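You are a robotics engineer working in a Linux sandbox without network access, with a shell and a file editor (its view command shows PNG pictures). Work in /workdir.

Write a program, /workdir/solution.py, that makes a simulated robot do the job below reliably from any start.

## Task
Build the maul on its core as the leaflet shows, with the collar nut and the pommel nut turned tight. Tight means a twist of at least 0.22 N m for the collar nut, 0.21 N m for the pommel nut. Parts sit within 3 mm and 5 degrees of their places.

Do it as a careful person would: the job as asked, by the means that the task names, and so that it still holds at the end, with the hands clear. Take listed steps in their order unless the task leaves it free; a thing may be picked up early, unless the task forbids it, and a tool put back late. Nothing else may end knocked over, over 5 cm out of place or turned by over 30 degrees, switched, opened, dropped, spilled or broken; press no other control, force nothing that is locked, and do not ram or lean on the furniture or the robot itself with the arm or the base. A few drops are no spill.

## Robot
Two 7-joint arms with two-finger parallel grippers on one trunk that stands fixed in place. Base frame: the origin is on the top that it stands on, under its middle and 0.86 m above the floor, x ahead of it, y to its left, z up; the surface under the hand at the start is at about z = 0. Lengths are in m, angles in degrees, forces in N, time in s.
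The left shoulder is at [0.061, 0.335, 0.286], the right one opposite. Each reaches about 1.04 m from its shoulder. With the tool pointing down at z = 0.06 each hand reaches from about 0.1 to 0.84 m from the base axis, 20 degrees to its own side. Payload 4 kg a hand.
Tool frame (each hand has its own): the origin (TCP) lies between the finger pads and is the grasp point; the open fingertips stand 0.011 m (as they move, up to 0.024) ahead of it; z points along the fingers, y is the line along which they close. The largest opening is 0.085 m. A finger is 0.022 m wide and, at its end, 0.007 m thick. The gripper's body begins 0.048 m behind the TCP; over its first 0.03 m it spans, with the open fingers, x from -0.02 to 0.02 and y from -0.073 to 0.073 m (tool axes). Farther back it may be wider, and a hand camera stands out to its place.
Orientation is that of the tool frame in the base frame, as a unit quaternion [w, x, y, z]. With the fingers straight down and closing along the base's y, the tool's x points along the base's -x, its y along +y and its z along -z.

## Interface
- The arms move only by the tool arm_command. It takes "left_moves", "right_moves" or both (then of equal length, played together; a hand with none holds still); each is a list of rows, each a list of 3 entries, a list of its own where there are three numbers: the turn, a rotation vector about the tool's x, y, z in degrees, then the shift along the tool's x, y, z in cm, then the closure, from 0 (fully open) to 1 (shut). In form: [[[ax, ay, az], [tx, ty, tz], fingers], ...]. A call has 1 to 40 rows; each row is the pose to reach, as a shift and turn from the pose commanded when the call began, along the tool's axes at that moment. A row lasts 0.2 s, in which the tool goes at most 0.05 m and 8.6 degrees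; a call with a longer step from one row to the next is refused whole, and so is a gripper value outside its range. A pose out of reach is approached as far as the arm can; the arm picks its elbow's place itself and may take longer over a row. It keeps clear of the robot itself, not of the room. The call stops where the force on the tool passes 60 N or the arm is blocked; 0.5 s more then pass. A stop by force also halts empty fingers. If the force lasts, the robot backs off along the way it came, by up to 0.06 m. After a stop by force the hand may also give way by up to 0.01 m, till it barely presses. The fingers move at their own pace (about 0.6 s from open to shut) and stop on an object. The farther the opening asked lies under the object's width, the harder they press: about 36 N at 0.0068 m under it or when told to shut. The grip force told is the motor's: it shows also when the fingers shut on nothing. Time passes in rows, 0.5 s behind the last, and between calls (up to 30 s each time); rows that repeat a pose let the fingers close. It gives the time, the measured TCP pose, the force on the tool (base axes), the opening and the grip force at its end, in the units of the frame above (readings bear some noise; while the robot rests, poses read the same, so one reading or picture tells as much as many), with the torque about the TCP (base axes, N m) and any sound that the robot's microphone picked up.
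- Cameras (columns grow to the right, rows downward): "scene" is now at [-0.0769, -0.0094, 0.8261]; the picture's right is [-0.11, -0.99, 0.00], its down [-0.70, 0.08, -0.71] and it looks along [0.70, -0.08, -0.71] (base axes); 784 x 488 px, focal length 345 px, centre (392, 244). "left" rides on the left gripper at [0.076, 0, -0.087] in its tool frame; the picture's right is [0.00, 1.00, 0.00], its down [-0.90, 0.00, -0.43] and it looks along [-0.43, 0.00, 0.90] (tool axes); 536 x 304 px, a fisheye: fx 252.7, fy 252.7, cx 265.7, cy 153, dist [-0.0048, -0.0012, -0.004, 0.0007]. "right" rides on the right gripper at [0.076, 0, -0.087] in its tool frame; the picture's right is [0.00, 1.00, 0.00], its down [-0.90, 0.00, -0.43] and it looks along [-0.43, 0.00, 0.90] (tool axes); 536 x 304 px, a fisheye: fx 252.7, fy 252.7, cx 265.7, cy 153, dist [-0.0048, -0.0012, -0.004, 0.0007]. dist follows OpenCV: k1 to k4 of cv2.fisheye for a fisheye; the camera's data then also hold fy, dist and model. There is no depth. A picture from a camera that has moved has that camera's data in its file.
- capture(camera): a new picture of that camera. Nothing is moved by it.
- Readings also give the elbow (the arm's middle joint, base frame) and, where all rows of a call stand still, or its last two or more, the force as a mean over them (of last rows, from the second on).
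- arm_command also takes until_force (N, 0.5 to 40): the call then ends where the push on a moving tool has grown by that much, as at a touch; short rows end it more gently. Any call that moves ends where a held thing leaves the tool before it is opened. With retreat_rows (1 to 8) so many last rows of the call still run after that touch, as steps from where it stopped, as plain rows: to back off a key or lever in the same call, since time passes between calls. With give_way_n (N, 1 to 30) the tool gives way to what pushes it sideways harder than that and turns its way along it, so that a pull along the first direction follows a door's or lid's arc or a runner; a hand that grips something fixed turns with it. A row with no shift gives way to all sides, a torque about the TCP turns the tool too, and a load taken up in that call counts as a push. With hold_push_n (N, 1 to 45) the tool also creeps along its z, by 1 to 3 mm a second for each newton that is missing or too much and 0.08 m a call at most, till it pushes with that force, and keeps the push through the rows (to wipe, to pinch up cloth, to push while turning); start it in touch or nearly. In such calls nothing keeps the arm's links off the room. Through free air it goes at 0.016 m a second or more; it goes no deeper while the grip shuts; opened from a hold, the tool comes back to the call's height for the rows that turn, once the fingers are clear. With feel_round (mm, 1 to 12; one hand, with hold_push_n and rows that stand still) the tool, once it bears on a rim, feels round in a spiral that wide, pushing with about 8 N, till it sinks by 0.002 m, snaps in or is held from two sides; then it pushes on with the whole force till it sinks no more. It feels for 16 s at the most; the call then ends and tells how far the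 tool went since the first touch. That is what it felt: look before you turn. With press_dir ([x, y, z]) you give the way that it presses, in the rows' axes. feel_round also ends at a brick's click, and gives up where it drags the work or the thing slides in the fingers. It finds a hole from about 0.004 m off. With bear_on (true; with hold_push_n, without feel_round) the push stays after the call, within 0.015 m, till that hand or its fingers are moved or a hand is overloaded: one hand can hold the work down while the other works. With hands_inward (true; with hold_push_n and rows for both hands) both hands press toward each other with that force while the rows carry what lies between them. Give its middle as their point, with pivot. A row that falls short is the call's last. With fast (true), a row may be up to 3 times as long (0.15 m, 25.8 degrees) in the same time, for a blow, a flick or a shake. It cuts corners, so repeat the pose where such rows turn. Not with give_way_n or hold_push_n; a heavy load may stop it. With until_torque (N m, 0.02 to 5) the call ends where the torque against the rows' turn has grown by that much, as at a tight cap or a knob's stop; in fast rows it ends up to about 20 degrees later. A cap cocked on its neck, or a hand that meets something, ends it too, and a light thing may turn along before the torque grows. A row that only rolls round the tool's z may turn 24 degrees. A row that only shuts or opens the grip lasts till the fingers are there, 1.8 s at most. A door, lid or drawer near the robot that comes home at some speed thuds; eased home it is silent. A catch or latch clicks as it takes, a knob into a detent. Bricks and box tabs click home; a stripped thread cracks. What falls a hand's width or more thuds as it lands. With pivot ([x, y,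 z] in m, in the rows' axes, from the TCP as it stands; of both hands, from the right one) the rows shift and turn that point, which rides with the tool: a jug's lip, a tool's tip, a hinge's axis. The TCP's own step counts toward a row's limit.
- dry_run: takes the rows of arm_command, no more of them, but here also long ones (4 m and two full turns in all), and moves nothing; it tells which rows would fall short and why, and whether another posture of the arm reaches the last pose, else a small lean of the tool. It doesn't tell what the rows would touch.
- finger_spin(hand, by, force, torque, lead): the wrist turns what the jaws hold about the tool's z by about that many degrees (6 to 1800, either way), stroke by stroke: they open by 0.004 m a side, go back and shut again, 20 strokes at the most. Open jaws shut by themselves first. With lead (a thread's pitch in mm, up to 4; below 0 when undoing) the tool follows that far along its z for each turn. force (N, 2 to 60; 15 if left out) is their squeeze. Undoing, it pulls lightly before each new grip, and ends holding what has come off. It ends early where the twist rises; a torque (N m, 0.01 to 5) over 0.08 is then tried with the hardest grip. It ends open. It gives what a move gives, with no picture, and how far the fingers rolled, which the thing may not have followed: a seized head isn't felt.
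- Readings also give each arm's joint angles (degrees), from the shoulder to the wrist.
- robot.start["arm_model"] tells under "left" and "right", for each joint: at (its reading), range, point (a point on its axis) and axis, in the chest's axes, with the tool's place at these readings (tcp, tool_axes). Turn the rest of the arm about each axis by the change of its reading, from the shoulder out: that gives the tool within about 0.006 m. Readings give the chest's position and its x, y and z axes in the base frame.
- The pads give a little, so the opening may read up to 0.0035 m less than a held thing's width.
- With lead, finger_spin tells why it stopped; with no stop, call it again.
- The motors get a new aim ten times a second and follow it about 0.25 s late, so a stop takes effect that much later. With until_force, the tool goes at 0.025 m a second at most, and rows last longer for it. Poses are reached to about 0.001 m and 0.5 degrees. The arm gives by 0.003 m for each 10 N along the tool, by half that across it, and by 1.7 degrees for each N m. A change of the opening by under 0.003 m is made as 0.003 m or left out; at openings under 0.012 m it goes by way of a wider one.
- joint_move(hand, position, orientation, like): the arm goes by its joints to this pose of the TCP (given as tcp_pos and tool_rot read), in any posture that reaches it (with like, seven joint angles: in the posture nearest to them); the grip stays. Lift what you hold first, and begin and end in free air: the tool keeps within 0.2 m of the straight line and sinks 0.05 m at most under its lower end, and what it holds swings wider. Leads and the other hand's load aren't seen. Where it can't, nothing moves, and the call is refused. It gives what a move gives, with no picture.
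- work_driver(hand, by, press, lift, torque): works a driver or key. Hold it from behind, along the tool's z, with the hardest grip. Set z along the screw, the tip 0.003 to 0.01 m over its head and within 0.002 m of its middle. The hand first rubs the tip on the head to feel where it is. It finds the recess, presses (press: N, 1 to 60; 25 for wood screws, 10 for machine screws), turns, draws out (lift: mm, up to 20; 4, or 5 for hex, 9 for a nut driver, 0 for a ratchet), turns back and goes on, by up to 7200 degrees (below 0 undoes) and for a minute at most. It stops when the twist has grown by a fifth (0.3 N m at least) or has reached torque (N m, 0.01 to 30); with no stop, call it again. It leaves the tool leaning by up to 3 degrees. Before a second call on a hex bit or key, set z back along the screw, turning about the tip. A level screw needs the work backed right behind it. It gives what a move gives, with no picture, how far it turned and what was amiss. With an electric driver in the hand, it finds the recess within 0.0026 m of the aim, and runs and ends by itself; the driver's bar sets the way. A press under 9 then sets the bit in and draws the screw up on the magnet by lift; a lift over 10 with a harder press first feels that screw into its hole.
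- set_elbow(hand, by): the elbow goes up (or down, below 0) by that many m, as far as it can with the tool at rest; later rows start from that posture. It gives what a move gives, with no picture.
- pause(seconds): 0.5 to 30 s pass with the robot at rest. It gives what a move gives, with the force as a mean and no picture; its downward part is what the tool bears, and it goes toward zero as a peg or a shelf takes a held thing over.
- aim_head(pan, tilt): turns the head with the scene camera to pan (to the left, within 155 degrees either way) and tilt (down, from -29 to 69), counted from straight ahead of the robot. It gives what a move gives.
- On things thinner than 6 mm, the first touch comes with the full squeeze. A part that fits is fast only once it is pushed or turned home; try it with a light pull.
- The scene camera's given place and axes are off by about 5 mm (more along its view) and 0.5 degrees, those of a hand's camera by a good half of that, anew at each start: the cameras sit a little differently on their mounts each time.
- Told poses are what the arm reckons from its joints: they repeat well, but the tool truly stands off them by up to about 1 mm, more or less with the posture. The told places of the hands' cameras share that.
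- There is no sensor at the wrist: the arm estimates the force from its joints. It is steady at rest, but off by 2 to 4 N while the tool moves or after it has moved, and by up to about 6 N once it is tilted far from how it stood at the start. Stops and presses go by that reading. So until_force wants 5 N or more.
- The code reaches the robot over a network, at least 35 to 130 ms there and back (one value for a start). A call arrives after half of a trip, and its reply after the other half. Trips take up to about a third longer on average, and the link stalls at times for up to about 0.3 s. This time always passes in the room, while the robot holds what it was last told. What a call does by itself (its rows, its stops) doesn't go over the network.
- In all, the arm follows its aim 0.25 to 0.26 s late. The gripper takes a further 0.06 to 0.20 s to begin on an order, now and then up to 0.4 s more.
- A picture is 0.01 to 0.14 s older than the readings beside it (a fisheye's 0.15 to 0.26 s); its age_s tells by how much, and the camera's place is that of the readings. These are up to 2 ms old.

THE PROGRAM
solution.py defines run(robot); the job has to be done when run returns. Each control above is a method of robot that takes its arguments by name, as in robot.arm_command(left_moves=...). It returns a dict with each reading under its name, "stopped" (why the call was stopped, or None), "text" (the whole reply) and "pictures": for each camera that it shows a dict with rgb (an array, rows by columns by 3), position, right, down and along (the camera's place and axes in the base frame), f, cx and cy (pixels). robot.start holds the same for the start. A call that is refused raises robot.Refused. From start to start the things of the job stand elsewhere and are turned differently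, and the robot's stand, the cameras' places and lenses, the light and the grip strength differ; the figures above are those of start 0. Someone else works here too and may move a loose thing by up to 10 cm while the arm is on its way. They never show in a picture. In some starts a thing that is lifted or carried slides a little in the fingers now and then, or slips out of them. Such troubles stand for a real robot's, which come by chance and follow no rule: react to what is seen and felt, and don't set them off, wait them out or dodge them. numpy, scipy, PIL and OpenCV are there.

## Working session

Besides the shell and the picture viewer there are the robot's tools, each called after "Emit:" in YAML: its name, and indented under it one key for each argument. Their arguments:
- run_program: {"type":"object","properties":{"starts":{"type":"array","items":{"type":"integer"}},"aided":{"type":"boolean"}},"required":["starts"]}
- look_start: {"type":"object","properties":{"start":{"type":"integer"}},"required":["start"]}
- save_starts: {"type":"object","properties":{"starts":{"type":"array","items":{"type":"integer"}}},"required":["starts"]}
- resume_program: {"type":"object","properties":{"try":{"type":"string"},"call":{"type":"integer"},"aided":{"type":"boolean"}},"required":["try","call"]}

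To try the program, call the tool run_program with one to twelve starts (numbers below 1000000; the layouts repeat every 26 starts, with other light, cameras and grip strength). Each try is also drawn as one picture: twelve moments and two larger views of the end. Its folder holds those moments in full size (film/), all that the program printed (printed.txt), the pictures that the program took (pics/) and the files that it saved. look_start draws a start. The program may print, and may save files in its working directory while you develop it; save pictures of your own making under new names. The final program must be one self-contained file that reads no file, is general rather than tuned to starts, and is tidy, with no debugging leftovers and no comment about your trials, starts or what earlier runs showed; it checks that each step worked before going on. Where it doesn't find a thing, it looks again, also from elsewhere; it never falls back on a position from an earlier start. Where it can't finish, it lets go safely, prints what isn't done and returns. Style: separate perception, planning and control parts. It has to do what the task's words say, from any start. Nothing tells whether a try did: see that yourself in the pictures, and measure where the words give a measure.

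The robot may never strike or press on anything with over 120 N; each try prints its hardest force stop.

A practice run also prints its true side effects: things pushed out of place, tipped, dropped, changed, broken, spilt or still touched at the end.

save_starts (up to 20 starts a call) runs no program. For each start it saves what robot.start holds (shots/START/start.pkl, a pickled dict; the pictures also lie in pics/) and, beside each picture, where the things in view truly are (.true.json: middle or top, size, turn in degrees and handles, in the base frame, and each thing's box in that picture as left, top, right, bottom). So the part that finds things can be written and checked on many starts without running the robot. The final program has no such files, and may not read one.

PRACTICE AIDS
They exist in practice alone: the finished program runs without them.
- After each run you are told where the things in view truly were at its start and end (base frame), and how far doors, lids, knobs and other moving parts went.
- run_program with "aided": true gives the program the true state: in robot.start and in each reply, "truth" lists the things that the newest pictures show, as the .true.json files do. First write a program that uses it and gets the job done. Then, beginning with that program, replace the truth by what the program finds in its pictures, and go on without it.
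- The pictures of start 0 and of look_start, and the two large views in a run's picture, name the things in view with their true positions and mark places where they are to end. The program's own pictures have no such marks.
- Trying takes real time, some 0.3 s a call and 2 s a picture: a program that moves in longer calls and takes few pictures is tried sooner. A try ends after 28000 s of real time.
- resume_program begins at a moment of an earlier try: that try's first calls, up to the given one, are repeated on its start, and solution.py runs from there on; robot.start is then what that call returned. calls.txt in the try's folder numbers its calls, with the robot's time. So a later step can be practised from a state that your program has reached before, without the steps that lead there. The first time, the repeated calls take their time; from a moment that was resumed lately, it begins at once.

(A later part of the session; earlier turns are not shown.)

Emit:
run_program:
  starts: [3,1,4,8]
  aided: true

```text
start 3: the program ran to its end; ended at 1442 s after 1047 calls; force stops 0; side effects: maul grip on the floor; picture: runs/015_start3/film.png
truly, at the start (base frame, m): maul core middle [0.637, -0.045, 0.122], turned 70.0 degrees; rawhide ring middle [0.762, -0.331, 0.021], turned 102.0 degrees; rawhide ring middle [0.773, -0.242, 0.021], turned -34.0 degrees; rawhide ring middle [0.742, -0.143, 0.021], turned -170.0 degrees; head washer middle [0.684, -0.372, 0.011], turned -81.0 degrees; yellow grip ring middle [0.772, 0.132, 0.014], turned 138.0 degrees; red grip ring middle [0.721, 0.083, 0.014], turned -60.0 degrees; blue grip ring middle [0.778, 0.257, 0.014], turned 87.0 degrees; green grip ring middle [0.619, 0.097, 0.014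], turned -132.0 degrees; pink grip ring middle [0.678, 0.169, 0.014], turned -50.0 degrees; green grip ring middle [0.588, 0.181, 0.014], turned -89.0 degrees; blue grip ring middle [0.766, 0.028, 0.013], turned -97.0 degrees; red grip ring middle [0.714, 0.244, 0.014], turned 178.0 degrees; yellow grip ring middle [0.622, 0.284, 0.014], turned -1.0 degrees; pommel washer middle [0.626, -0.135, 0.009], turned -124.0 degrees; collar nut middle [0.636, -0.277, 0.02], turned 1.0 degrees
truly, at the end (base frame, m): maul core middle [0.637, -0.045, 0.122], turned 55.0 degrees; rawhide ring middle [0.638, -0.044, 0.023], turned 174.0 degrees; rawhide ring middle [0.638, -0.044, 0.049], turned 33.0 degrees; rawhide ring middle [0.638, -0.044, 0.075], turned -113.0 degrees; head washer middle [0.638, -0.044, 0.091], turned 8.0 degrees; yellow grip ring middle [0.637, -0.045, 0.124], turned 91.0 degrees; red grip ring middle [0.717, 0.009, 0.006], turned 4.0 degrees; blue grip ring middle [1.628, 1.659, -0.854], turned 82.0 degrees; green grip ring middle [0.638, -0.045, 0.148], turned -148.0 degrees; pink grip ring middle [0.638, -0.045, 0.16], turned -98.0 degrees; green grip ring middle [0.637, -0.044, 0.172], turned -141.0 degrees; blue grip ring middle [0.637, -0.044, 0.184], turned -109.0 degrees; red grip ring middle [0.637, -0.045, 0.136], turned 87.0 degrees; yellow grip ring middle [0.637, -0.045, 0.196], turned -59.0 degrees; pommel washer middle [0.626, -0.134, 0.009], turned -124.0 degrees; collar nut middle [0.637, -0.045, 0.106], turned 40.0 degrees
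hangs
yellow grip ring: it lies too askew in the fingers
yellow grip ring: it lies too askew in the fingers
red grip ring: it lies too askew in the fingers
hangs
hangs
hangs
hangs
red grip ring: it lies too askew in the fingers
hangs
hangs
Stopped: joint_move was refused: it found no way there; nothing moved. Not done: pommel washer, pommel nut.

start 1: the program ran to its end; ended at 260 s after 175 calls; force stops 0; side effects: none; picture: runs/015_start1/film.png
truly, at the start (base frame, m): maul core middle [0.586, -0.058, 0.122], turned 65.0 degrees; rawhide ring middle [0.628, -0.18, 0.021], turned -105.0 degrees; rawhide ring middle [0.757, -0.299, 0.02], turned -140.0 degrees; rawhide ring middle [0.714, -0.208, 0.021], turned 0.0 degrees; head washer middle [0.638, -0.282, 0.011], turned 99.0 degrees; yellow grip ring middle [0.582, 0.128, 0.014], turned 74.0 degrees; red grip ring middle [0.764, 0.163, 0.011], turned 172.0 degrees; blue grip ring middle [0.59, 0.196, 0.014], turned -38.0 degrees; green grip ring middle [0.555, 0.045, 0.011], turned 120.0 degrees; pink grip ring middle [0.64, 0.264, 0.014], turned -139.0 degrees; green grip ring middle [0.527, 0.198, 0.014], turned 52.0 degrees; blue grip ring middle [0.674, 0.092, 0.014], turned 120.0 degrees; red grip ring middle [0.752, 0.298, 0.014], turned -92.0 degrees; yellow grip ring middle [0.74, 0.058, 0.014], turned 125.0 degrees; pommel washer middle [0.509, -0.225, 0.009], turned -108.0 degrees; collar nut middle [0.556, -0.404, 0.02], turned -114.0 degrees
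truly, at the end (base frame, m): maul core middle [0.502, -0.106, 0.017], turned 131.0 degrees; rawhide ring middle [0.628, -0.18, 0.021], turned -111.0 degrees; rawhide ring middle [0.628, -0.179, 0.047], turned -117.0 degrees; rawhide ring middle [0.575, -0.041, 0.028], turned 130.0 degrees; head washer middle [0.638, -0.282, 0.011], turned 99.0 degrees; yellow grip ring middle [0.582, 0.128, 0.014], turned 74.0 degrees; red grip ring middle [0.764, 0.163, 0.011], turned 172.0 degrees; blue grip ring middle [0.59, 0.196, 0.014], turned -38.0 degrees; green grip ring middle [0.555, 0.045, 0.011], turned 120.0 degrees; pink grip ring middle [0.64, 0.264, 0.014], turned -139.0 degrees; green grip ring middle [0.527, 0.198, 0.014], turned 52.0 degrees; blue grip ring middle [0.674, 0.092, 0.014], turned 120.0 degrees; red grip ring middle [0.752, 0.298, 0.014], turned -92.0 degrees; yellow grip ring middle [0.74, 0.058, 0.014], turned 125.0 degrees; pommel washer middle [0.509, -0.225, 0.009], turned -108.0 degrees; collar nut middle [0.556, -0.404, 0.02], turned -114.0 degrees
hangs
rawhide ring: the rod isn't where it was
rawhide ring: the rod isn't where it was
rawhide ring: no rawhide ring is where one was expected
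rawhide ring: no rawhide ring is where one was expected
rawhide ring: no rawhide ring is where one was expected
Stopped: the rawhide ring couldn't be put on. Not done: rawhide ring, rawhide ring, head washer, collar nut, yellow grip ring, red grip ring, blue grip ring, green grip ring, pink grip ring, green grip ring, blue grip ring, red grip ring, yellow grip ring, pommel washer, pommel nut.

start 4: the program ran to its end; ended at 1539 s after 1061 calls; force stops 0; side effects: none; picture: runs/015_start4/film.png
truly, at the start (base frame, m): maul core middle [0.663, 0.057, 0.122], turned 86.0 degrees; rawhide ring middle [0.773, -0.241, 0.021], turned -78.0 degrees; rawhide ring middle [0.592, -0.239, 0.019], turned -148.0 degrees; rawhide ring middle [0.697, -0.222, 0.021], turned 88.0 degrees; head washer middle [0.712, -0.136, 0.011], turned 158.0 degrees; yellow grip ring middle [0.623, 0.139, 0.012], turned -141.0 degrees; red grip ring middle [0.689, 0.182, 0.014], turned 84.0 degrees; blue grip ring middle [0.616, 0.23, 0.014], turned 30.0 degrees; green grip ring middle [0.745, 0.287, 0.014], turned 5.0 degrees; pink grip ring middle [0.808, 0.269, 0.012], turned 131.0 degrees; green grip ring middle [0.777, 0.136, 0.012], turned -27.0 degrees; blue grip ring middle [0.758, 0.372, 0.014], turned -41.0 degrees; red grip ring middle [0.557, 0.202, 0.012], turned -91.0 degrees; yellow grip ring middle [0.667, 0.257, 0.014], turned -177.0 degrees; pommel washer middle [0.791, -0.135, 0.011], turned 98.0 degrees; collar nut middle [0.598, -0.033, 0.018], turned -176.0 degrees
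truly, at the end (base frame, m): maul core middle [0.663, 0.057, 0.122], turned 77.0 degrees; rawhide ring middle [0.663, 0.056, 0.023], turned -17.0 degrees; rawhide ring middle [0.662, 0.057, 0.075], turned -110.0 degrees; rawhide ring middle [0.662, 0.057, 0.049], turned 142.0 degrees; head washer middle [0.663, 0.057, 0.091], turned 166.0 degrees; yellow grip ring middle [0.663, 0.056, 0.219], turned -154.0 degrees; red grip ring middle [0.662, 0.057, 0.136], turned 40.0 degrees; blue grip ring middle [0.663, 0.056, 0.148], turned -37.0 degrees; green grip ring middle [0.662, 0.057, 0.16], turned -59.0 degrees; pink grip ring middle [0.663, 0.057, 0.172], turned 76.0 degrees; green grip ring middle [0.663, 0.057, 0.184], turned -45.0 degrees; blue grip ring middle [0.662, 0.057, 0.196], turned -122.0 degrees; red grip ring middle [0.662, 0.057, 0.208], turned -49.0 degrees; yellow grip ring middle [0.662, 0.057, 0.124], turned 159.0 degrees; pommel washer middle [0.663, 0.057, 0.228], turned 118.0 degrees; collar nut middle [0.663, 0.057, 0.106], turned 121.0 degrees
collar nut: it lies too askew in the fingers
hangs
pommel nut: it lies too askew in the fingers
The maul is built and both nuts are tight.

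start 8: the program ran to its end; ended at 1444 s after 1027 calls; force stops 0; side effects: none; picture: runs/015_start8/film.png
truly, at the start (base frame, m): maul core middle [0.68, -0.11, 0.122], turned 99.0 degrees; rawhide ring middle [0.774, -0.435, 0.021], turned -85.0 degrees; rawhide ring middle [0.783, -0.307, 0.021], turned 52.0 degrees; rawhide ring middle [0.746, -0.209, 0.021], turned 71.0 degrees; head washer middle [0.603, -0.417, 0.011], turned -7.0 degrees; yellow grip ring middle [0.581, 0.028, 0.014], turned 72.0 degrees; red grip ring middle [0.714, 0.248, 0.012], turned 148.0 degrees; blue grip ring middle [0.614, 0.202, 0.014], turned 84.0 degrees; green grip ring middle [0.789, 0.073, 0.014], turned 24.0 degrees; pink grip ring middle [0.626, -0.017, 0.012], turned -95.0 degrees; green grip ring middle [0.713, 0.028, 0.014], turned -15.0 degrees; blue grip ring middle [0.777, 0.007, 0.014], turned -108.0 degrees; red grip ring middle [0.81, 0.166, 0.013], turned 171.0 degrees; yellow grip ring middle [0.651, 0.082, 0.014], turned 161.0 degrees; pommel washer middle [0.639, -0.32, 0.011], turned -119.0 degrees; collar nut middle [0.556, -0.181, 0.017], turned 70.0 degrees
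truly, at the end (base frame, m): maul core middle [0.678, -0.108, 0.122], turned 71.0 degrees; rawhide ring middle [0.679, -0.108, 0.075], turned 10.0 degrees; rawhide ring middle [0.679, -0.108, 0.049], turned 122.0 degrees; rawhide ring middle [0.679, -0.108, 0.023], turned 102.0 degrees; head washer middle [0.679, -0.108, 0.091], turned 97.0 degrees; yellow grip ring middle [0.678, -0.109, 0.22], turned 35.0 degrees; red grip ring middle [0.678, -0.108, 0.136], turned 29.0 degrees; blue grip ring middle [0.678, -0.108, 0.148], turned 31.0 degrees; green grip ring middle [0.679, -0.108, 0.184], turned -20.0 degrees; pink grip ring middle [0.679, -0.108, 0.172], turned -108.0 degrees; green grip ring middle [0.678, -0.108, 0.16], turned -65.0 degrees; blue grip ring middle [0.678, -0.108, 0.196], turned -163.0 degrees; red grip ring middle [0.678, -0.109, 0.208], turned 108.0 degrees; yellow grip ring middle [0.678, -0.108, 0.124], turned 110.0 degrees; pommel washer middle [0.678, -0.109, 0.229], turned -53.0 degrees; collar nut middle [0.678, -0.108, 0.106], turned 116.0 degrees
The maul is built and both nuts are tight.
```

```bash
cd /workdir; ls; ls runs | tail -20; wc -l src/*; cat src/e_job.py
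```

```text
dev
pics
runs
shots
solution.py
src
start0
010_start3
011_start3
012_start3
013_start0
013_start10
013_start11
013_start15
013_start19
013_start2
013_start20
013_start22
013_start4
013_start5
013_start7
013_start8
014_start3
015_start1
015_start3
015_start4
015_start8
  233 src/a_head.py
  320 src/b_perception.py
  160 src/c_planning.py
  129 src/d_control.py
  398 src/e_job.py
 1240 total
# ======================================================================================
# The job
# ======================================================================================

TRIES = 5
SURE = 0.33  # the share of an outline that has to match
TIGHT = 0.4  # N m; leaves room above the twists asked for, as the gauge is coarse
THREAD_LENGTH = 0.010
PROBES = MM * np.array([(0, 0, 0), (0, 0, 0), (1.3, 0, 0), (-1.3, 0, 0), (0, 1.3, 0), (0, -1.3, 0)])


class Job:
    def __init__(self, robot):
        link = Link(robot)
        self.left, self.right = Hand(link, LEFT), Hand(link, RIGHT)
        self.core = Core()
        self.leaflet = None
        self.sightings = {LEFT: [], RIGHT: []}  # as each hand's camera saw them
        self.vacated = {LEFT: [], RIGHT: []}  # how the parts lay that each hand took
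        self.failed_grasps = []

    def other(self, hand):
        return self.right if hand is self.left else self.left

    def build(self):
        self.get_ready()
        for kind in HEAD + [COLLAR_NUT]:
            self.mount(self.right, kind)
        self.screw_home(self.left, COLLAR_NUT)
        for kind in GRIP:
            self.mount(self.left, kind)
        for kind in (POMMEL_WASHER, POMMEL_NUT):
            self.mount(self.right, kind)
        self.screw_home(self.right, POMMEL_NUT)

    # ---- Getting about

    def obstacles(self, hand, near=None):
        """All that a hand has to keep clear of, but for what lies at the place near."""
        other = self.other(hand)
        things = [sighting.body for sighting in self.sightings[LEFT] + self.sightings[RIGHT]]
        if self.core.place is not None:
            things += self.core.bodies(self.core.place)
        things = [body for body in things if near is None or level_distance(body.place, near) > 0.015]
        return things + [other.shape().to_base(other.pose)] + ([self.leaflet] if self.leaflet else [])

    def travel(self, hand, goal):
        hand.follow(plan_route(hand.side, hand.pose, goal, hand.shape(), self.obstacles(hand)))

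    def work_from(self, hand, posture):
        if hand.posture != posture:
            self.travel(hand, rest_pose(hand.side, hand.posture))
            hand.take_posture(posture)

    def watch(self, hand):
        """Brings a hand to where its camera sees the whole core from the side."""
        self.work_from(hand, "beside")
        goal = side_pose(hand.side, self.core.at(0.195), 0.085)
        if np.linalg.norm(hand.pose.place - goal.place) > 0.008:
            self.travel(hand, goal)
            hand.raise_elbow()

    @staticmethod
    def back_off(hand):
        hand.move(hand.pose.shifted(-0.065 * hand.pose.axes[:, 2]))

    # ---- Looking

    def view_of(self, hand, picture, pose):
        view, other = View(picture, pose.axes @ hand.mount_error), self.other(hand)
        view.hide_balls(hand_shape(hand.width, fingers_only=True).to_base(pose))
        if other.posture == "beside":
            view.hide_balls(other.shape().to_base(other.pose))
        return view

    def look(self, hand, pose=None):
        if pose:
            self.travel(hand, pose)
        return self.view_of(hand, hand.picture(), hand.pose)

    def get_ready(self):
        """Calibrates the cameras on the open fingers and finds leaflet, core and parts."""
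        hands = (self.right, self.left)
        for hand in hands:
            hand.move(hand.pose.shifted(UP * max(0.36 - hand.pose.place[2], 0)))
            hand.take_posture("above")
        for round_number in range(3):
            views = {}
            for hand in hands:
                shots = []
                for pose in plan_survey(hand.side, round_number):
                    hand.move(pose)
                    shots.append((hand.picture(), hand.pose))
                hand.move(rest_pose(hand.side, "above"))
                hand.mount_error = mount_error([View(picture).seen_from(pose) for picture, pose in shots])
                views[hand] = [self.view_of(hand, *shot) for shot in shots]
            self.leaflet = find_leaflet(views[self.left] + views[self.right])
            self.core.place = find_core(views[self.left] + views[self.right], self.core)
            if self.leaflet and self.core.place is not None:
                for hand in hands:
                    self.note_parts(hand, views[hand])
                return
        raise Setback("the core or the leaflet wasn't found")

    def note_parts(self, hand, views):
        def is_free(spot):
            return not self.leaflet.covers(spot) and level_distance(spot, self.core.place) > 0.035

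        self.sightings[hand.side] = find_loose(views, self.core.missing, is_free)

    def survey(self, hand, round_number):
        """Looks for the core and the loose parts anew."""
        views = [self.look(hand, pose) for pose in plan_survey(hand.side, round_number)]
        place = find_core(views, self.core)
        if place is not None:
            self.core.place = place
        if not hand.held:
            self.note_parts(hand, views)

    def forget(self, place):
        for sightings in self.sightings.values():
            sightings[:] = [sighting for sighting in sightings if level_distance(sighting.body.place, place) > 0.015]

    def inspect(self, hand, kind):
        """A part of this kind, confirmed and measured from close by, with the views of it."""
        sightings, examined = self.sightings[hand.side], {}
        for _ in range(4):
            sighting = likeliest(kind, sightings, self.core.missing)
            if sighting is None:
                break
            if sighting in examined:
                return sighting.bodies[kind], examined[sighting]
            spot = sighting.bodies[kind].place
            poses = plan_close_views(hand.side, spot, self.obstacles(hand))
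            poses.sort(key=lambda pose: level_distance(pose.place, hand.pose.place))
            views = [self.look(hand, pose) for pose in poses]
            self.forget(spot)
            close = Sighting(spot, self.core.missing, views)
            if close.merit < SURE:
                break
            sightings.append(close)
            examined[close] = views
            if close.merits.get(kind) == close.merit:
                return close.body, views
        raise Setback(f"no {kind.name} is where one was expected")

    def locate_tip(self, hand, heading):
        """Measures the rod's tip from just behind it, with the hand turned as it will be over it."""
        views = []
        for across in (0.02, -0.02):
            aside = about_up(heading) @ [-hand.held.kind.radius - 0.016, across * hand.side, 0]
            views.append(self.look(hand, upright_pose(hand.held, self.core.at(ROD_TIP + 0.015) + aside, heading)))
        found = fit_upright(self.core.bodies(self.core.place)[-1:], views, (0.003, 0.003, 0.0007))
        if found.share < SURE:
            raise Setback("the rod isn't where it was")
        self.core.place = self.core.at(0) + at_height(found.place, 0)

    def locate_held(self, hand, views, shift, tilt):
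        for widen in (1, 2.5):
            part = hand.held.to_base(hand.pose)
            found = fit_body(part, views, shift * widen, tilt * widen)
            if found.share > SURE:
                hand.held = Body(part.kind, found.place, found.axis).to_local(hand.pose)
                return
        raise Setback(f"the {hand.held.kind.name} can't be made out in the fingers")

    def side_view(self, watcher):
        """The watching hand's view, shifted so that it shows the rod where that is known to be."""
        self.watch(watcher)
        view = self.look(watcher)
        upper = self.core.bodies(self.core.place)[-2 if self.core.top > 0.19 else -1:]
        return view.moved(view.pose.shifted(-fit_upright(upper, [view], (0.0015, FIXED, 0.0007)).place))

    def height_on_rod(self, view, kind):
        """How high the foot of the newest part is, or None if it isn't on the rod."""
        fits = [fit_body(Body.standing(kind, self.core.place, z), [view], (0.0007, 0.0007, 0.003), blurs=(1, 1, 0, 0, 0))
                for z in np.arange(self.core.top, ROD_TIP, 0.006)]
        found = max(fits, key=lambda one: one.share)
        return found.place[2] - kind.height / 2 if found.share > 0.1 else None

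    # ---- Picking up and putting down

    def pick(self, hand, kind):
        hand.open()
        part, views = self.inspect(hand, kind)
        for refined in (False, True):
            grasp = plan_grasp(hand.side, part, self.core, self.obstacles(hand, part.place), self.failed_grasps)
            if grasp is None:
                raise Setback(f"the {kind.name} can't be reached")
            self.travel(hand, grasp.pose.shifted(part.axis * (kind.height + (0.006 if refined else 0.025))))
            if not refined:
                view = self.look(hand)
                if fit_body(part, [view], 0.0015, 3).share < SURE:
                    raise Setback(f"the {kind.name} has moved")
                part = Body(kind, *fit_body(part, views + [view], 0.001, 5)[:2])
                hand.opening = grasp.opening
        hand.open(grasp.opening)
        self.failed_grasps.append(grasp.pose)
        beyond = 0.002 if kind.wall < 0.008 else 0.0
        if hand.feel(grasp.pose.shifted(-part.axis * beyond)):
            rise = fingertip(kind.width) - fingertip(grasp.opening) + 0.0005
            hand.move(hand.pose.shifted(UP * rise))
        gripped = hand.shut_on(kind)
        if gripped:
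            hand.held = part.to_local(hand.pose)
            hand.held.place[1] = 0
        else:
            hand.open(grasp.opening)
        self.forget(part.place)
        self.vacated[hand.side].append(part)
        hand.move(pulled_in(hand.side, hand.pose.shifted(UP * 0.06)), step=0.015)
        if not gripped:
            raise Setback(f"the fingers missed the {kind.name}")
        self.locate_held(hand, [self.look(hand)], 0.002, 5)

    def put_down(self, hand):
        """Sets the held part on the flattest of the places that parts were taken from."""
        spot = min(self.vacated[hand.side], key=lambda body: body.place[0] / 10 - body.axis[2]).place
        pose = upright_pose(hand.held, at_height(spot, -0.002), heading_to(hand.side, spot))
        opening = hand.held.kind.width + 0.014
        self.travel(hand, pose.shifted(UP * 0.05))
        hand.feel(pose, step=0.002)
        hand.open(opening)
        hand.move(pulled_in(hand.side, pose.shifted(UP * 0.07)))

    # ---- Putting parts on the rod

    def mount(self, hand, kind):
        """Fetches a part and puts it on the rod, where a nut is left resting on its thread."""
        helper = self.other(hand)
        self.work_from(hand, "above")
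        self.watch(helper)
        self.failed_grasps = []
        for attempt in range(TRIES):
            try:
                if attempt:
                    if hand.held:
                        self.put_down(hand)
                    hand.open()
                    self.travel(helper, rest_pose(helper.side, helper.posture))
                    self.survey(hand, attempt - 1)
                self.pick(hand, kind)
                self.thread_on(hand, helper)
                self.bring_down(helper, kind)
                return
            except Setback as setback:
                print(f"{kind.name}: {setback}")
        raise Setback(f"the {kind.name} couldn't be put on")

    def thread_on(self, hand, helper):
        """Lines the held part up with the rod, feels it onto the tip and lets go."""
        kind, core = hand.held.kind, self.core
        for probe in PROBES:
            heading = mounting_heading(hand.side, hand.held, core)
            if heading is None or abs(hand.held.axis[1]) > 0.3:
                raise Setback("it lies too askew in the fingers")
            self.locate_tip(hand, heading)
            hand.move(upright_pose(hand.held, core.at(ROD_TIP + 0.012), heading))
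            self.locate_held(hand, [self.side_view(helper), self.look(hand)], 0.0015, 4)
            tip = upright_pose(hand.held, core.at(ROD_TIP) + probe, heading)
            if core.top < ROD_STEP:
                helper.opening = 0.023
                helper.move(side_pose(helper.side, core.at(0.185), 0.015), step=0.02)
            hand.settle(tip.shifted(UP * 0.003))
            hand.feel(tip.shifted(-UP * 0.009), step=0.001)
            if hand.pose.place[2] < tip.place[2] - 0.004 or kind is POMMEL_NUT:
                break
            hand.move(tip.shifted(UP * 0.015))
        else:
            raise Setback("it doesn't go onto the rod")
        if kind is POMMEL_NUT:
            self.start_nut(hand)
        else:
            depth = 0.03 if core.top < ROD_STEP else min(0.05, ROD_TIP - core.top - 0.003)
            hand.feel(tip.shifted(-UP * depth), step=0.004)
        hand.open(kind.width + 0.012)
        hand.move(tip.shifted(UP * (kind.height + 0.005 if kind is POMMEL_NUT else 0.015)))
        self.back_off(hand)

    def start_nut(self, hand):
        """Turns a nut that rests on the rod's tip into its thread, pressing lightly."""
        start = hand.pose
        sweep, _ = plan_sweep(hand.side, start, self.core.place, hand.shape(), self.obstacles(hand, self.core.place))
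        hand.follow(self.arc(start.shifted(-UP * 0.002), 0, sweep), until_torque=0.3)

    def arc(self, pose, first, last, step=8.0):
        angles = np.linspace(first, last, math.ceil(abs(last - first) / step) + 1)
        return [orbit(pose, self.core.place, angle) for angle in angles]

    def ease_over_step(self, helper, kind):
        """Lowers a part on the helper's fingers; a shrinking circle centres it so that it passes the step."""
        core = self.core
        above = side_pose(helper.side, core.at(max(ROD_STEP - 0.007, core.top + PAD_HALF + 0.002)), 0.015)
        helper.move(above, step=0.015)
        helper.follow([above.shifted(about_up(60 * n) @ [0.004 * (1 - n / 30), 0, 0]) for n in range(31)])
        below = side_pose(helper.side, core.at(max(ROD_STEP - 0.02, core.top + PAD_HALF - 0.001)), 0.015)
        helper.move(below, step=0.003, loaded=True)
        opening, obstacles = kind.width + 0.012, self.obstacles(helper, core.place)
        for z in np.arange(core.top + 0.02, 0.08, 0.01):
            lowest = side_pose(helper.side, core.at(z), 0.015, pitch=78)
            if clearance(hand_shape(opening), [lowest], obstacles) > 0.004:
                helper.move(lowest, step=0.012)
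                break
        helper.open(opening)
        helper.move(side_pose(helper.side, core.at(0.115), 0.06, pitch=82))
        helper.open()

    def bring_down(self, helper, kind):
        """Sees to it that the part that was let go on the rod lies on the stack, or a nut on its thread."""
        if self.core.top < ROD_STEP:
            self.ease_over_step(helper, kind)
        foot = self.height_on_rod(self.look(helper) if self.core.top < ROD_STEP else self.side_view(helper), kind)
        if foot is None:
            raise Setback("it isn't on the rod")
        if kind in (COLLAR_NUT, POMMEL_NUT):
            return
        if foot > self.core.top + 0.006:
            print("hangs")
        self.core.stack.append(kind)

    # ---- Screwing

    def hold_stack(self, hand):
        self.watch(hand)
        hand.open()
        hold = side_pose(hand.side, self.core.at(0.065), 0.004, pitch=70)
        hand.move(hold.shifted(-0.06 * hold.axes[:, 2]))
        hand.settle(hold)
        if not hand.shut_on(RAWHIDE):
            raise Setback("the head can't be held")

    def screw_home(self, hand, kind):
        """Runs a nut down stroke by stroke and turns it tight, while the other hand holds the head."""
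        core, holder = self.core, self.other(hand)
        opening = kind.width + 0.009
        self.hold_stack(holder)
        if kind is COLLAR_NUT:
            local, height, axes = [0, 0, 0.015], core.top + 0.017, tool_axes(-75 * hand.side, 60)
        else:
            local, height, axes = [-0.003, 0, 0.019], core.top + 0.011, tool_axes(heading_to(hand.side, core.place), 30)
        hand.open(opening)
        pose = Pose.placing(local, core.at(height), axes)
        views = [self.look(hand, pose.shifted(axes @ [0, across, -0.04])) for across in (-0.025, 0.025)]
        found = fit_body(Body.standing(kind, core.place, core.top + THREAD_LENGTH), views, (0.001, 0.001, 0.002))
        if found.share > SURE:
            core.place = at_height(found.place, 0)
        pose = Pose.placing(local, core.at(height), axes)
        last, first = plan_sweep(hand.side, pose, core.place, hand.shape(), self.obstacles(hand, core.place))
        hand.move(pose.shifted(-0.035 * axes[:, 2]))
        hand.settle(pose)
        gauge, angle, turned = TwistGauge(holder), 0, 0
        while turned < 4500:
            hand.follow(self.arc(pose, angle, first), loaded=True)
            hand.raise_elbow()
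            if np.linalg.norm(hand.pose.place - hand.aim.place) > 0.0008:
                hand.move(orbit(pose, core.place, first))
            if not hand.shut_on(kind):
                raise Setback(f"the fingers missed the {kind.name}")
            stiff = hand.follow(self.arc(pose.shifted(-UP * 0.0015), first, last), loaded=True, until_torque=0.3)
            angle = (axes @ pose.turn_to(hand.pose))[2]
            while stiff and gauge.twist() < TIGHT and angle > last + 4:
                angle -= 4
                hand.move(orbit(hand.aim, core.place, -4), loaded=True)
            twist = gauge.twist()
            hand.open(opening)
            turned += first - angle
            if twist >= TIGHT:
                core.stack.append(kind)
                break
        self.back_off(hand)
        holder.open()
        self.back_off(holder)
        if core.stack[-1] is not kind:
            raise Setback(f"the {kind.name} doesn't get tight")

    def withdraw(self):
        """Lets go of everything and takes the hands clear."""
        for hand in (self.right, self.left):
            if hand.held:
                self.put_down(hand)
            elif hand.opening == 0:
                hand.open()
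                self.back_off(hand)
            if hand.posture:
                self.travel(hand, rest_pose(hand.side, hand.posture))


def run(robot):
    job = Job(robot)
    try:
        job.build()
        print("The maul is built and both nuts are tight.")
    except Setback as setback:
        print(f"Stopped: {setback}. Not done: {', '.join(kind.name for kind in job.core.missing)}.")
    try:
        job.withdraw()
    except Setback as setback:
        print(f"The hands couldn't be taken clear: {setback}.")
```

```bash
cd /workdir; cat src/a_head.py src/d_control.py
```

```text
"""Builds the maul on its core: head, collar nut, grip rings, pommel washer and pommel nut.

Perception fits outlines of the known parts to the pictures of the hand cameras. Planning picks
viewpoints, grasps and routes that are in reach and clear of everything seen. Control moves the
hands. The job joins the three and checks every step. Units are m, degrees and N, in the base frame.
"""
import itertools
import math
from dataclasses import dataclass
from typing import NamedTuple

import cv2
import numpy as np
from scipy import ndimage
from scipy.optimize import linear_sum_assignment
from scipy.spatial.transform import Rotation

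# ======================================================================================
# Geometry
# ======================================================================================

MM = 0.001
UP = np.array([0.0, 0.0, 1.0])


def unit(vector):
    vector = np.asarray(vector, float)
    return vector / np.maximum(np.linalg.norm(vector, axis=-1, keepdims=True), 1e-12)


def at_height(point, z):
    return np.array([point[0], point[1], z])


def level_distance(a, b):
    return math.hypot(a[0] - b[0], a[1] - b[1])


def about_up(angle):
    return Rotation.from_euler("z", angle, degrees=True).as_matrix()


def leaning(axis):
    """The shortest turn that takes UP to this unit vector."""
    cross = np.array([[0, 0, axis[0]], [0, 0, axis[1]], [-axis[0], -axis[1], 0]])
    return np.eye(3) + cross + cross @ cross / max(1 + axis[2], 1e-12)


def tool_axes(heading, pitch):
    """Fingers that lean by pitch from straight down toward heading, the camera on their upper side."""
    return Rotation.from_euler("ZY", [heading, -pitch], degrees=True).as_matrix() @ np.diag([1.0, -1.0, -1.0])


def circle(radius, z=0.0):
    angle = np.linspace(0, 2 * np.pi, 60, endpoint=False)
    return np.column_stack([radius * np.cos(angle), radius * np.sin(angle), np.full(60, z)])


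class Pose(NamedTuple):
    place: np.ndarray
    axes: np.ndarray

    @staticmethod
    def placing(local, point, axes):
        """The pose with these axes whose point local lies at point."""
        return Pose(point - axes @ local, axes)

    def to_base(self, points):
        return self.place + np.asarray(points) @ self.axes.T

    def to_local(self, points):
        return (points - self.place) @ self.axes

    def shifted(self, shift):
        return Pose(self.place + shift, self.axes)

    def turn_to(self, other):
        return Rotation.from_matrix(self.axes.T @ other.axes).as_rotvec(degrees=True)

    def steps_to(self, other, shift=0.04, turn=8.0):
        """Even steps along the straight way to another pose, none longer than shift and turn."""
        way, twist = other.place - self.place, self.turn_to(other)
        count = max(1, math.ceil(np.linalg.norm(way) / shift), math.ceil(np.linalg.norm(twist) / turn))
        return [Pose(self.place + way * t, self.axes @ Rotation.from_rotvec(twist * t, degrees=True).as_matrix())
                for t in np.arange(1, count + 1) / count]


# ======================================================================================
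# The kit and the gripper
# ======================================================================================

class Kind:
    """A turned part.

    profile holds its circles as (radius, height) in mm from the foot up, and bore the radius of the
    hole in its top. colours holds (mean, spread) of the top's chroma relative to the bench.
    """

    def __init__(self, name, profile, bore=0.0, colours=(), domed=False):
        self.name, self.colours = name, colours
        profile = np.array(profile, float) * MM
        self.radius, self.height = profile.max(0)
        self.width = 2 * self.radius
        self.wall = profile[profile[:, 0] == self.radius, 1].max()
        self.skin = np.vstack([circle(r, z - self.height / 2) for r, z in profile])
        self.rims = [circle(r, self.height / 2) for r in (profile[-1, 0], bore * MM) if r and not domed]


def ring(name, width, height, bore, colours):
    r = width / 2
    return Kind(name, [(r - 0.4, 0), (r, 0.4), (r, height - 0.4), (r - 0.4, height)], bore, colours)


BRASS = [((0.07, 0.48, -0.15), (0.045, 0.11, 0.3)),
         ((-0.04, 0.45, 0.42), (0.06, 0.12, 0.1)),
         ((-0.18, 0.0, 0.55), (0.06, 0.3, 0.12))]
RAWHIDE = ring("rawhide ring", 56.3, 26, 6.2, [((-0.01, 0.06, 0.03), (0.04, 0.07, 0.15))])
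HEAD_WASHER = ring("head washer", 52, 6, 6.2, BRASS)
COLLAR_NUT = Kind("collar nut", [(19, 0), (19, 12), (14.3, 24)], 6, BRASS)
YELLOW = ring("yellow grip ring", 28.2, 12, 5.2, [((-0.03, 0.38, 0.1), (0.035, 0.12, 0.18))])
RED = ring("red grip ring", 30.4, 12, 5.2, [((0.5, -0.35, -1.1), (0.22, 0.1, 0.35))])
BLUE = ring("blue grip ring", 33, 12, 5.2, [((-0.27, -0.38, 0.1), (0.04, 0.05, 0.2))])
GREEN = ring("green grip ring", 34.7, 12, 5.2, [((-0.37, -0.14, -0.68), (0.08, 0.07, 0.22))])
PINK = ring("pink grip ring", 36.3, 12, 5.2, [((0.14, -0.39, -0.1), (0.06, 0.05, 0.18))])
POMMEL_WASHER = ring("pommel washer", 30, 6, 5.2, BRASS)
DOME = [(14.2 * math.cos(angle), 15 + 9 * math.sin(angle)) for angle in np.linspace(0, 1.53, 12)]
POMMEL_NUT = Kind("pommel nut", [(14.2, 0)] + DOME, colours=[((0.12, 0.55, -0.65), (0.06, 0.15, 0.35))], domed=True)
CORE_BASE = ring("core base", 58, 10, 0, BRASS)

HEAD = [RAWHIDE, RAWHIDE, RAWHIDE, HEAD_WASHER]
GRIP = [YELLOW, RED, BLUE, GREEN, PINK, GREEN, BLUE, RED, YELLOW]
LEAFLET_ORDER = HEAD + [COLLAR_NUT] + GRIP + [POMMEL_WASHER, POMMEL_NUT]

ROD_RADIUS = 0.005
ROD_TIP = 0.244
ROD_STEP = 0.108  # the rod is thicker below this height
BOARD_TOP = 0.008
SHEET_WIDTH, SHEET_LENGTH, SHEET_LEAN = 0.46, 0.31, math.radians(30)


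@dataclass(eq=False)
class Body:
    """A part of some kind, by its middle and its axis."""
    kind: Kind
    place: np.ndarray
    axis: np.ndarray

    @staticmethod
    def standing(kind, point, z):
        return Body(kind, at_height(point, z + kind.height / 2), UP)

    @property
    def foot(self):
        return self.place - self.axis * self.kind.height / 2

    def to_base(self, pose):
        return Body(self.kind, pose.to_base(self.place), pose.axes @ self.axis)

    def to_local(self, pose):
        return Body(self.kind, pose.to_local(self.place), self.axis @ pose.axes)

    def distance(self, points):
        along = (points - self.place) @ self.axis
        across = np.linalg.norm(points - self.place - along[..., None] * self.axis, axis=-1)
        outside = np.stack([across - self.kind.radius, abs(along) - self.kind.height / 2])
        return np.linalg.norm(np.maximum(outside, 0), axis=0) + np.minimum(outside.max(0), 0)


class Core:
    """The upright core with the parts that sit on it."""

    def __init__(self):
        self.place = None
        self.stack = [CORE_BASE]

    @property
    def top(self):
        return sum(kind.height for kind in self.stack)

    @property
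    def missing(self):
        return LEAFLET_ORDER[len(self.stack) - 1:]

    def at(self, z):
        return at_height(self.place, z)

    def bodies(self, place):
        """The stacked parts and, last, the free length of the rod, for a core at this place."""
        r, length = ROD_RADIUS / MM, max(ROD_TIP - self.top, 2 * MM) / MM
        kinds = self.stack + [Kind("rod", [(r, 0), (r, length - 0.8), (r - 0.6, length)])]
        feet = np.cumsum([0] + [kind.height for kind in self.stack])
        return [Body.standing(kind, place, z) for kind, z in zip(kinds, feet)]


WIDE = 0.085
PAD_HALF = 0.011
PAD_THICKNESS = 0.0075
PAD_EDGES = MM * np.array([[(-10.7, 42.5, -22), (-10.7, 42.5, 6)], [(-7, 42.5, 10.3), (7, 42.5, 10.3)],
                           [(11, 43.5, 7.1), (11, 49, 7.1)], [(11, 49.7, 6), (11, 49.7, -22)],
                           [(11, 44.5, -27), (11, 49, -27)]])  # of an open finger, as its camera sees them


def fingertip(opening):
    """How far the fingertips stand ahead of the TCP."""
    return float(np.interp(opening, [0.01, 0.03, 0.04, 0.056, 0.066, WIDE],
                           [0.025, 0.0241, 0.0233, 0.0202, 0.0181, 0.0115]))


class Balls(NamedTuple):
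    """A shape made of balls."""
    centres: np.ndarray
    radii: np.ndarray

    def to_base(self, pose):
        return Balls(pose.to_base(self.centres), self.radii)

    def distance(self, points):
        return (np.linalg.norm(points[..., None, :] - self.centres, axis=-1) - self.radii).min(-1)


def hand_shape(opening, fingers_only=False):
    """Fingers, body, camera and wrist in the tool frame."""
    y, z = opening / 2, fingertip(opening)
    half = [(x, y + 0.0037, z - back, 0.0037) for x in (-0.008, 0, 0.008) for back in (0.003, 0.011, 0.019, 0.027)]
    half += [(0, y + 0.009, z - 0.02, 0.008), (0, y + 0.014, z - 0.046, 0.018)]
    if not fingers_only:
        half += [(0, 0.04 + opening / 8, -0.055, 0.022), (0, 0.015, -0.068, 0.02), (-0.04, 0.015, -0.092, 0.021),
                 (0.082, 0.01, -0.098, 0.022), (0.082, 0.03, -0.098, 0.022), (0, 0, -0.115, 0.04)]
        half += [(0, 0, -back, 0.048) for back in (0.16, 0.2, 0.24, 0.28, 0.32)]
    balls = np.vstack([half, np.array(half) * [1, -1, 1, 1]])
    return Balls(balls[:, :3], balls[:, 3])


# ======================================================================================
# Control
# ======================================================================================

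class Setback(Exception):
    """A step didn't work."""


class Link:
    """The robot, with its newest readings."""

    def __init__(self, robot):
        self.robot, self.readings = robot, dict(robot.start)

    def call(self, control, **arguments):
        try:
            reply = getattr(self.robot, control)(**arguments)
        except self.robot.Refused as refusal:
            raise Setback(f"{control} was refused: {refusal}") from refusal
        self.readings.update(reply)
        return reply


class Hand:
    """An arm with its gripper and camera."""

    def __init__(self, link, side):
        self.link, self.side = link, side
        self.name = "left" if side == LEFT else "right"
        self.aim, self.opening = self.pose, WIDE  # as last commanded
        self.posture = None
        self.held = None  # the part between the fingers, in the tool frame
        self.mount_error = np.zeros(3)

    def reading(self, what):
        return np.array(self.link.readings[f"{self.name}_{what}"], float)

    @property
    def pose(self):
        return Pose(self.reading("tcp_pos"), Rotation.from_quat(np.roll(self.reading("tool_rot"), -1)).as_matrix())

    @property
    def width(self):
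        return float(self.reading("grip_width"))

    def shape(self, fingers_only=False):
        """The hand and what it holds, in the tool frame."""
        centres, radii = hand_shape(self.width, fingers_only)
        if self.held:
            radius = max(self.held.kind.height / 2, 0.005)
            rim = self.held.place + circle(self.held.kind.radius - radius)[::5] @ leaning(-self.held.axis).T
            centres, radii = np.vstack([centres, rim]), np.r_[radii, [radius] * len(rim)]
        return Balls(centres, radii)

    def follow(self, steps, loaded=False, **stops):
        """Goes through the poses and tells whether one of the stops ended the move.

        Rows count from the measured pose, which takes out the arm's error. A hand that is loaded
        is bent away from its aim, so its rows count from that aim.
        """
        closure = float(np.clip(1 - self.opening / WIDE, 0, 1))
        origin = self.aim if loaded else self.pose
        for first in range(0, len(steps), 40):
            chunk = steps[first:first + 40]
            rows = [[origin.turn_to(step).tolist(), (100 * origin.to_local(step.place)).tolist(), closure]
                    for step in chunk]
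            stopped = self.link.call("arm_command", **{f"{self.name}_moves": rows}, **stops)["stopped"]
            origin = self.aim = self.pose if stopped else chunk[-1]
            if self.held and self.width < 0.75 * self.held.kind.width:
                name, self.held = self.held.kind.name, None
                raise Setback(f"the {name} slipped out of the fingers")
            if stopped and not stops:
                raise Setback(f"the {self.name} hand was stopped: {stopped}")
            if stopped:
                return True
        return False

    def move(self, pose, step=0.04, loaded=False):
        self.follow((self.aim if loaded else self.pose).steps_to(pose, step), loaded)

    def settle(self, pose):
        """Goes to a pose and takes out what error remains."""
        self.move(pose)
        if np.linalg.norm(self.pose.place - pose.place) > 0.0006:
            self.move(pose)

    def feel(self, pose, step=0.0015):
        """Creeps toward a pose and tells whether it touched something on the way."""
        return self.follow(self.pose.steps_to(pose, step), until_force=6.5)

    def open(self, opening=WIDE):
        self.held, self.opening = None, opening
        self.follow([self.aim], loaded=True)

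    def shut_on(self, kind):
        """Shuts the fingers and tells whether they stopped at that kind's width."""
        self.opening = 0.0
        self.follow([self.aim], loaded=True)
        return -0.005 < self.width - kind.width < 0.002

    def take_posture(self, posture):
        """Changes between working from above and from beside, in free air over the hand's own side."""
        goal = rest_pose(self.side, posture)
        self.link.call("joint_move", hand=self.name, position=goal.place.tolist(), like=POSTURES[posture],
                       orientation=np.roll(Rotation.from_matrix(goal.axes).as_quat(), 1).tolist())
        self.aim, self.posture = self.pose, posture
        if np.linalg.norm(self.pose.place - goal.place) > 0.02:
            raise Setback(f"the {self.name} arm didn't reach its posture")

    def raise_elbow(self):
        if self.reading("elbow")[2] < 0.36:
            self.link.call("set_elbow", hand=self.name, by=0.1)

    def picture(self):
        self.link.call("pause", seconds=0.5)
        return self.link.call("capture", camera=self.name)["pictures"][self.name]


class TwistGauge:
    """The clockwise twist about the upright that a hand bears, by its torque and by how far it gives."""

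    def __init__(self, hand):
        self.hand, self.torque, self.pose = hand, hand.reading("ft_torque")[2], hand.pose

    def twist(self):
        given = (self.pose.axes @ self.pose.turn_to(self.hand.pose))[2]
        return (self.torque - self.hand.reading("ft_torque")[2] - given / 1.7) / 2
```

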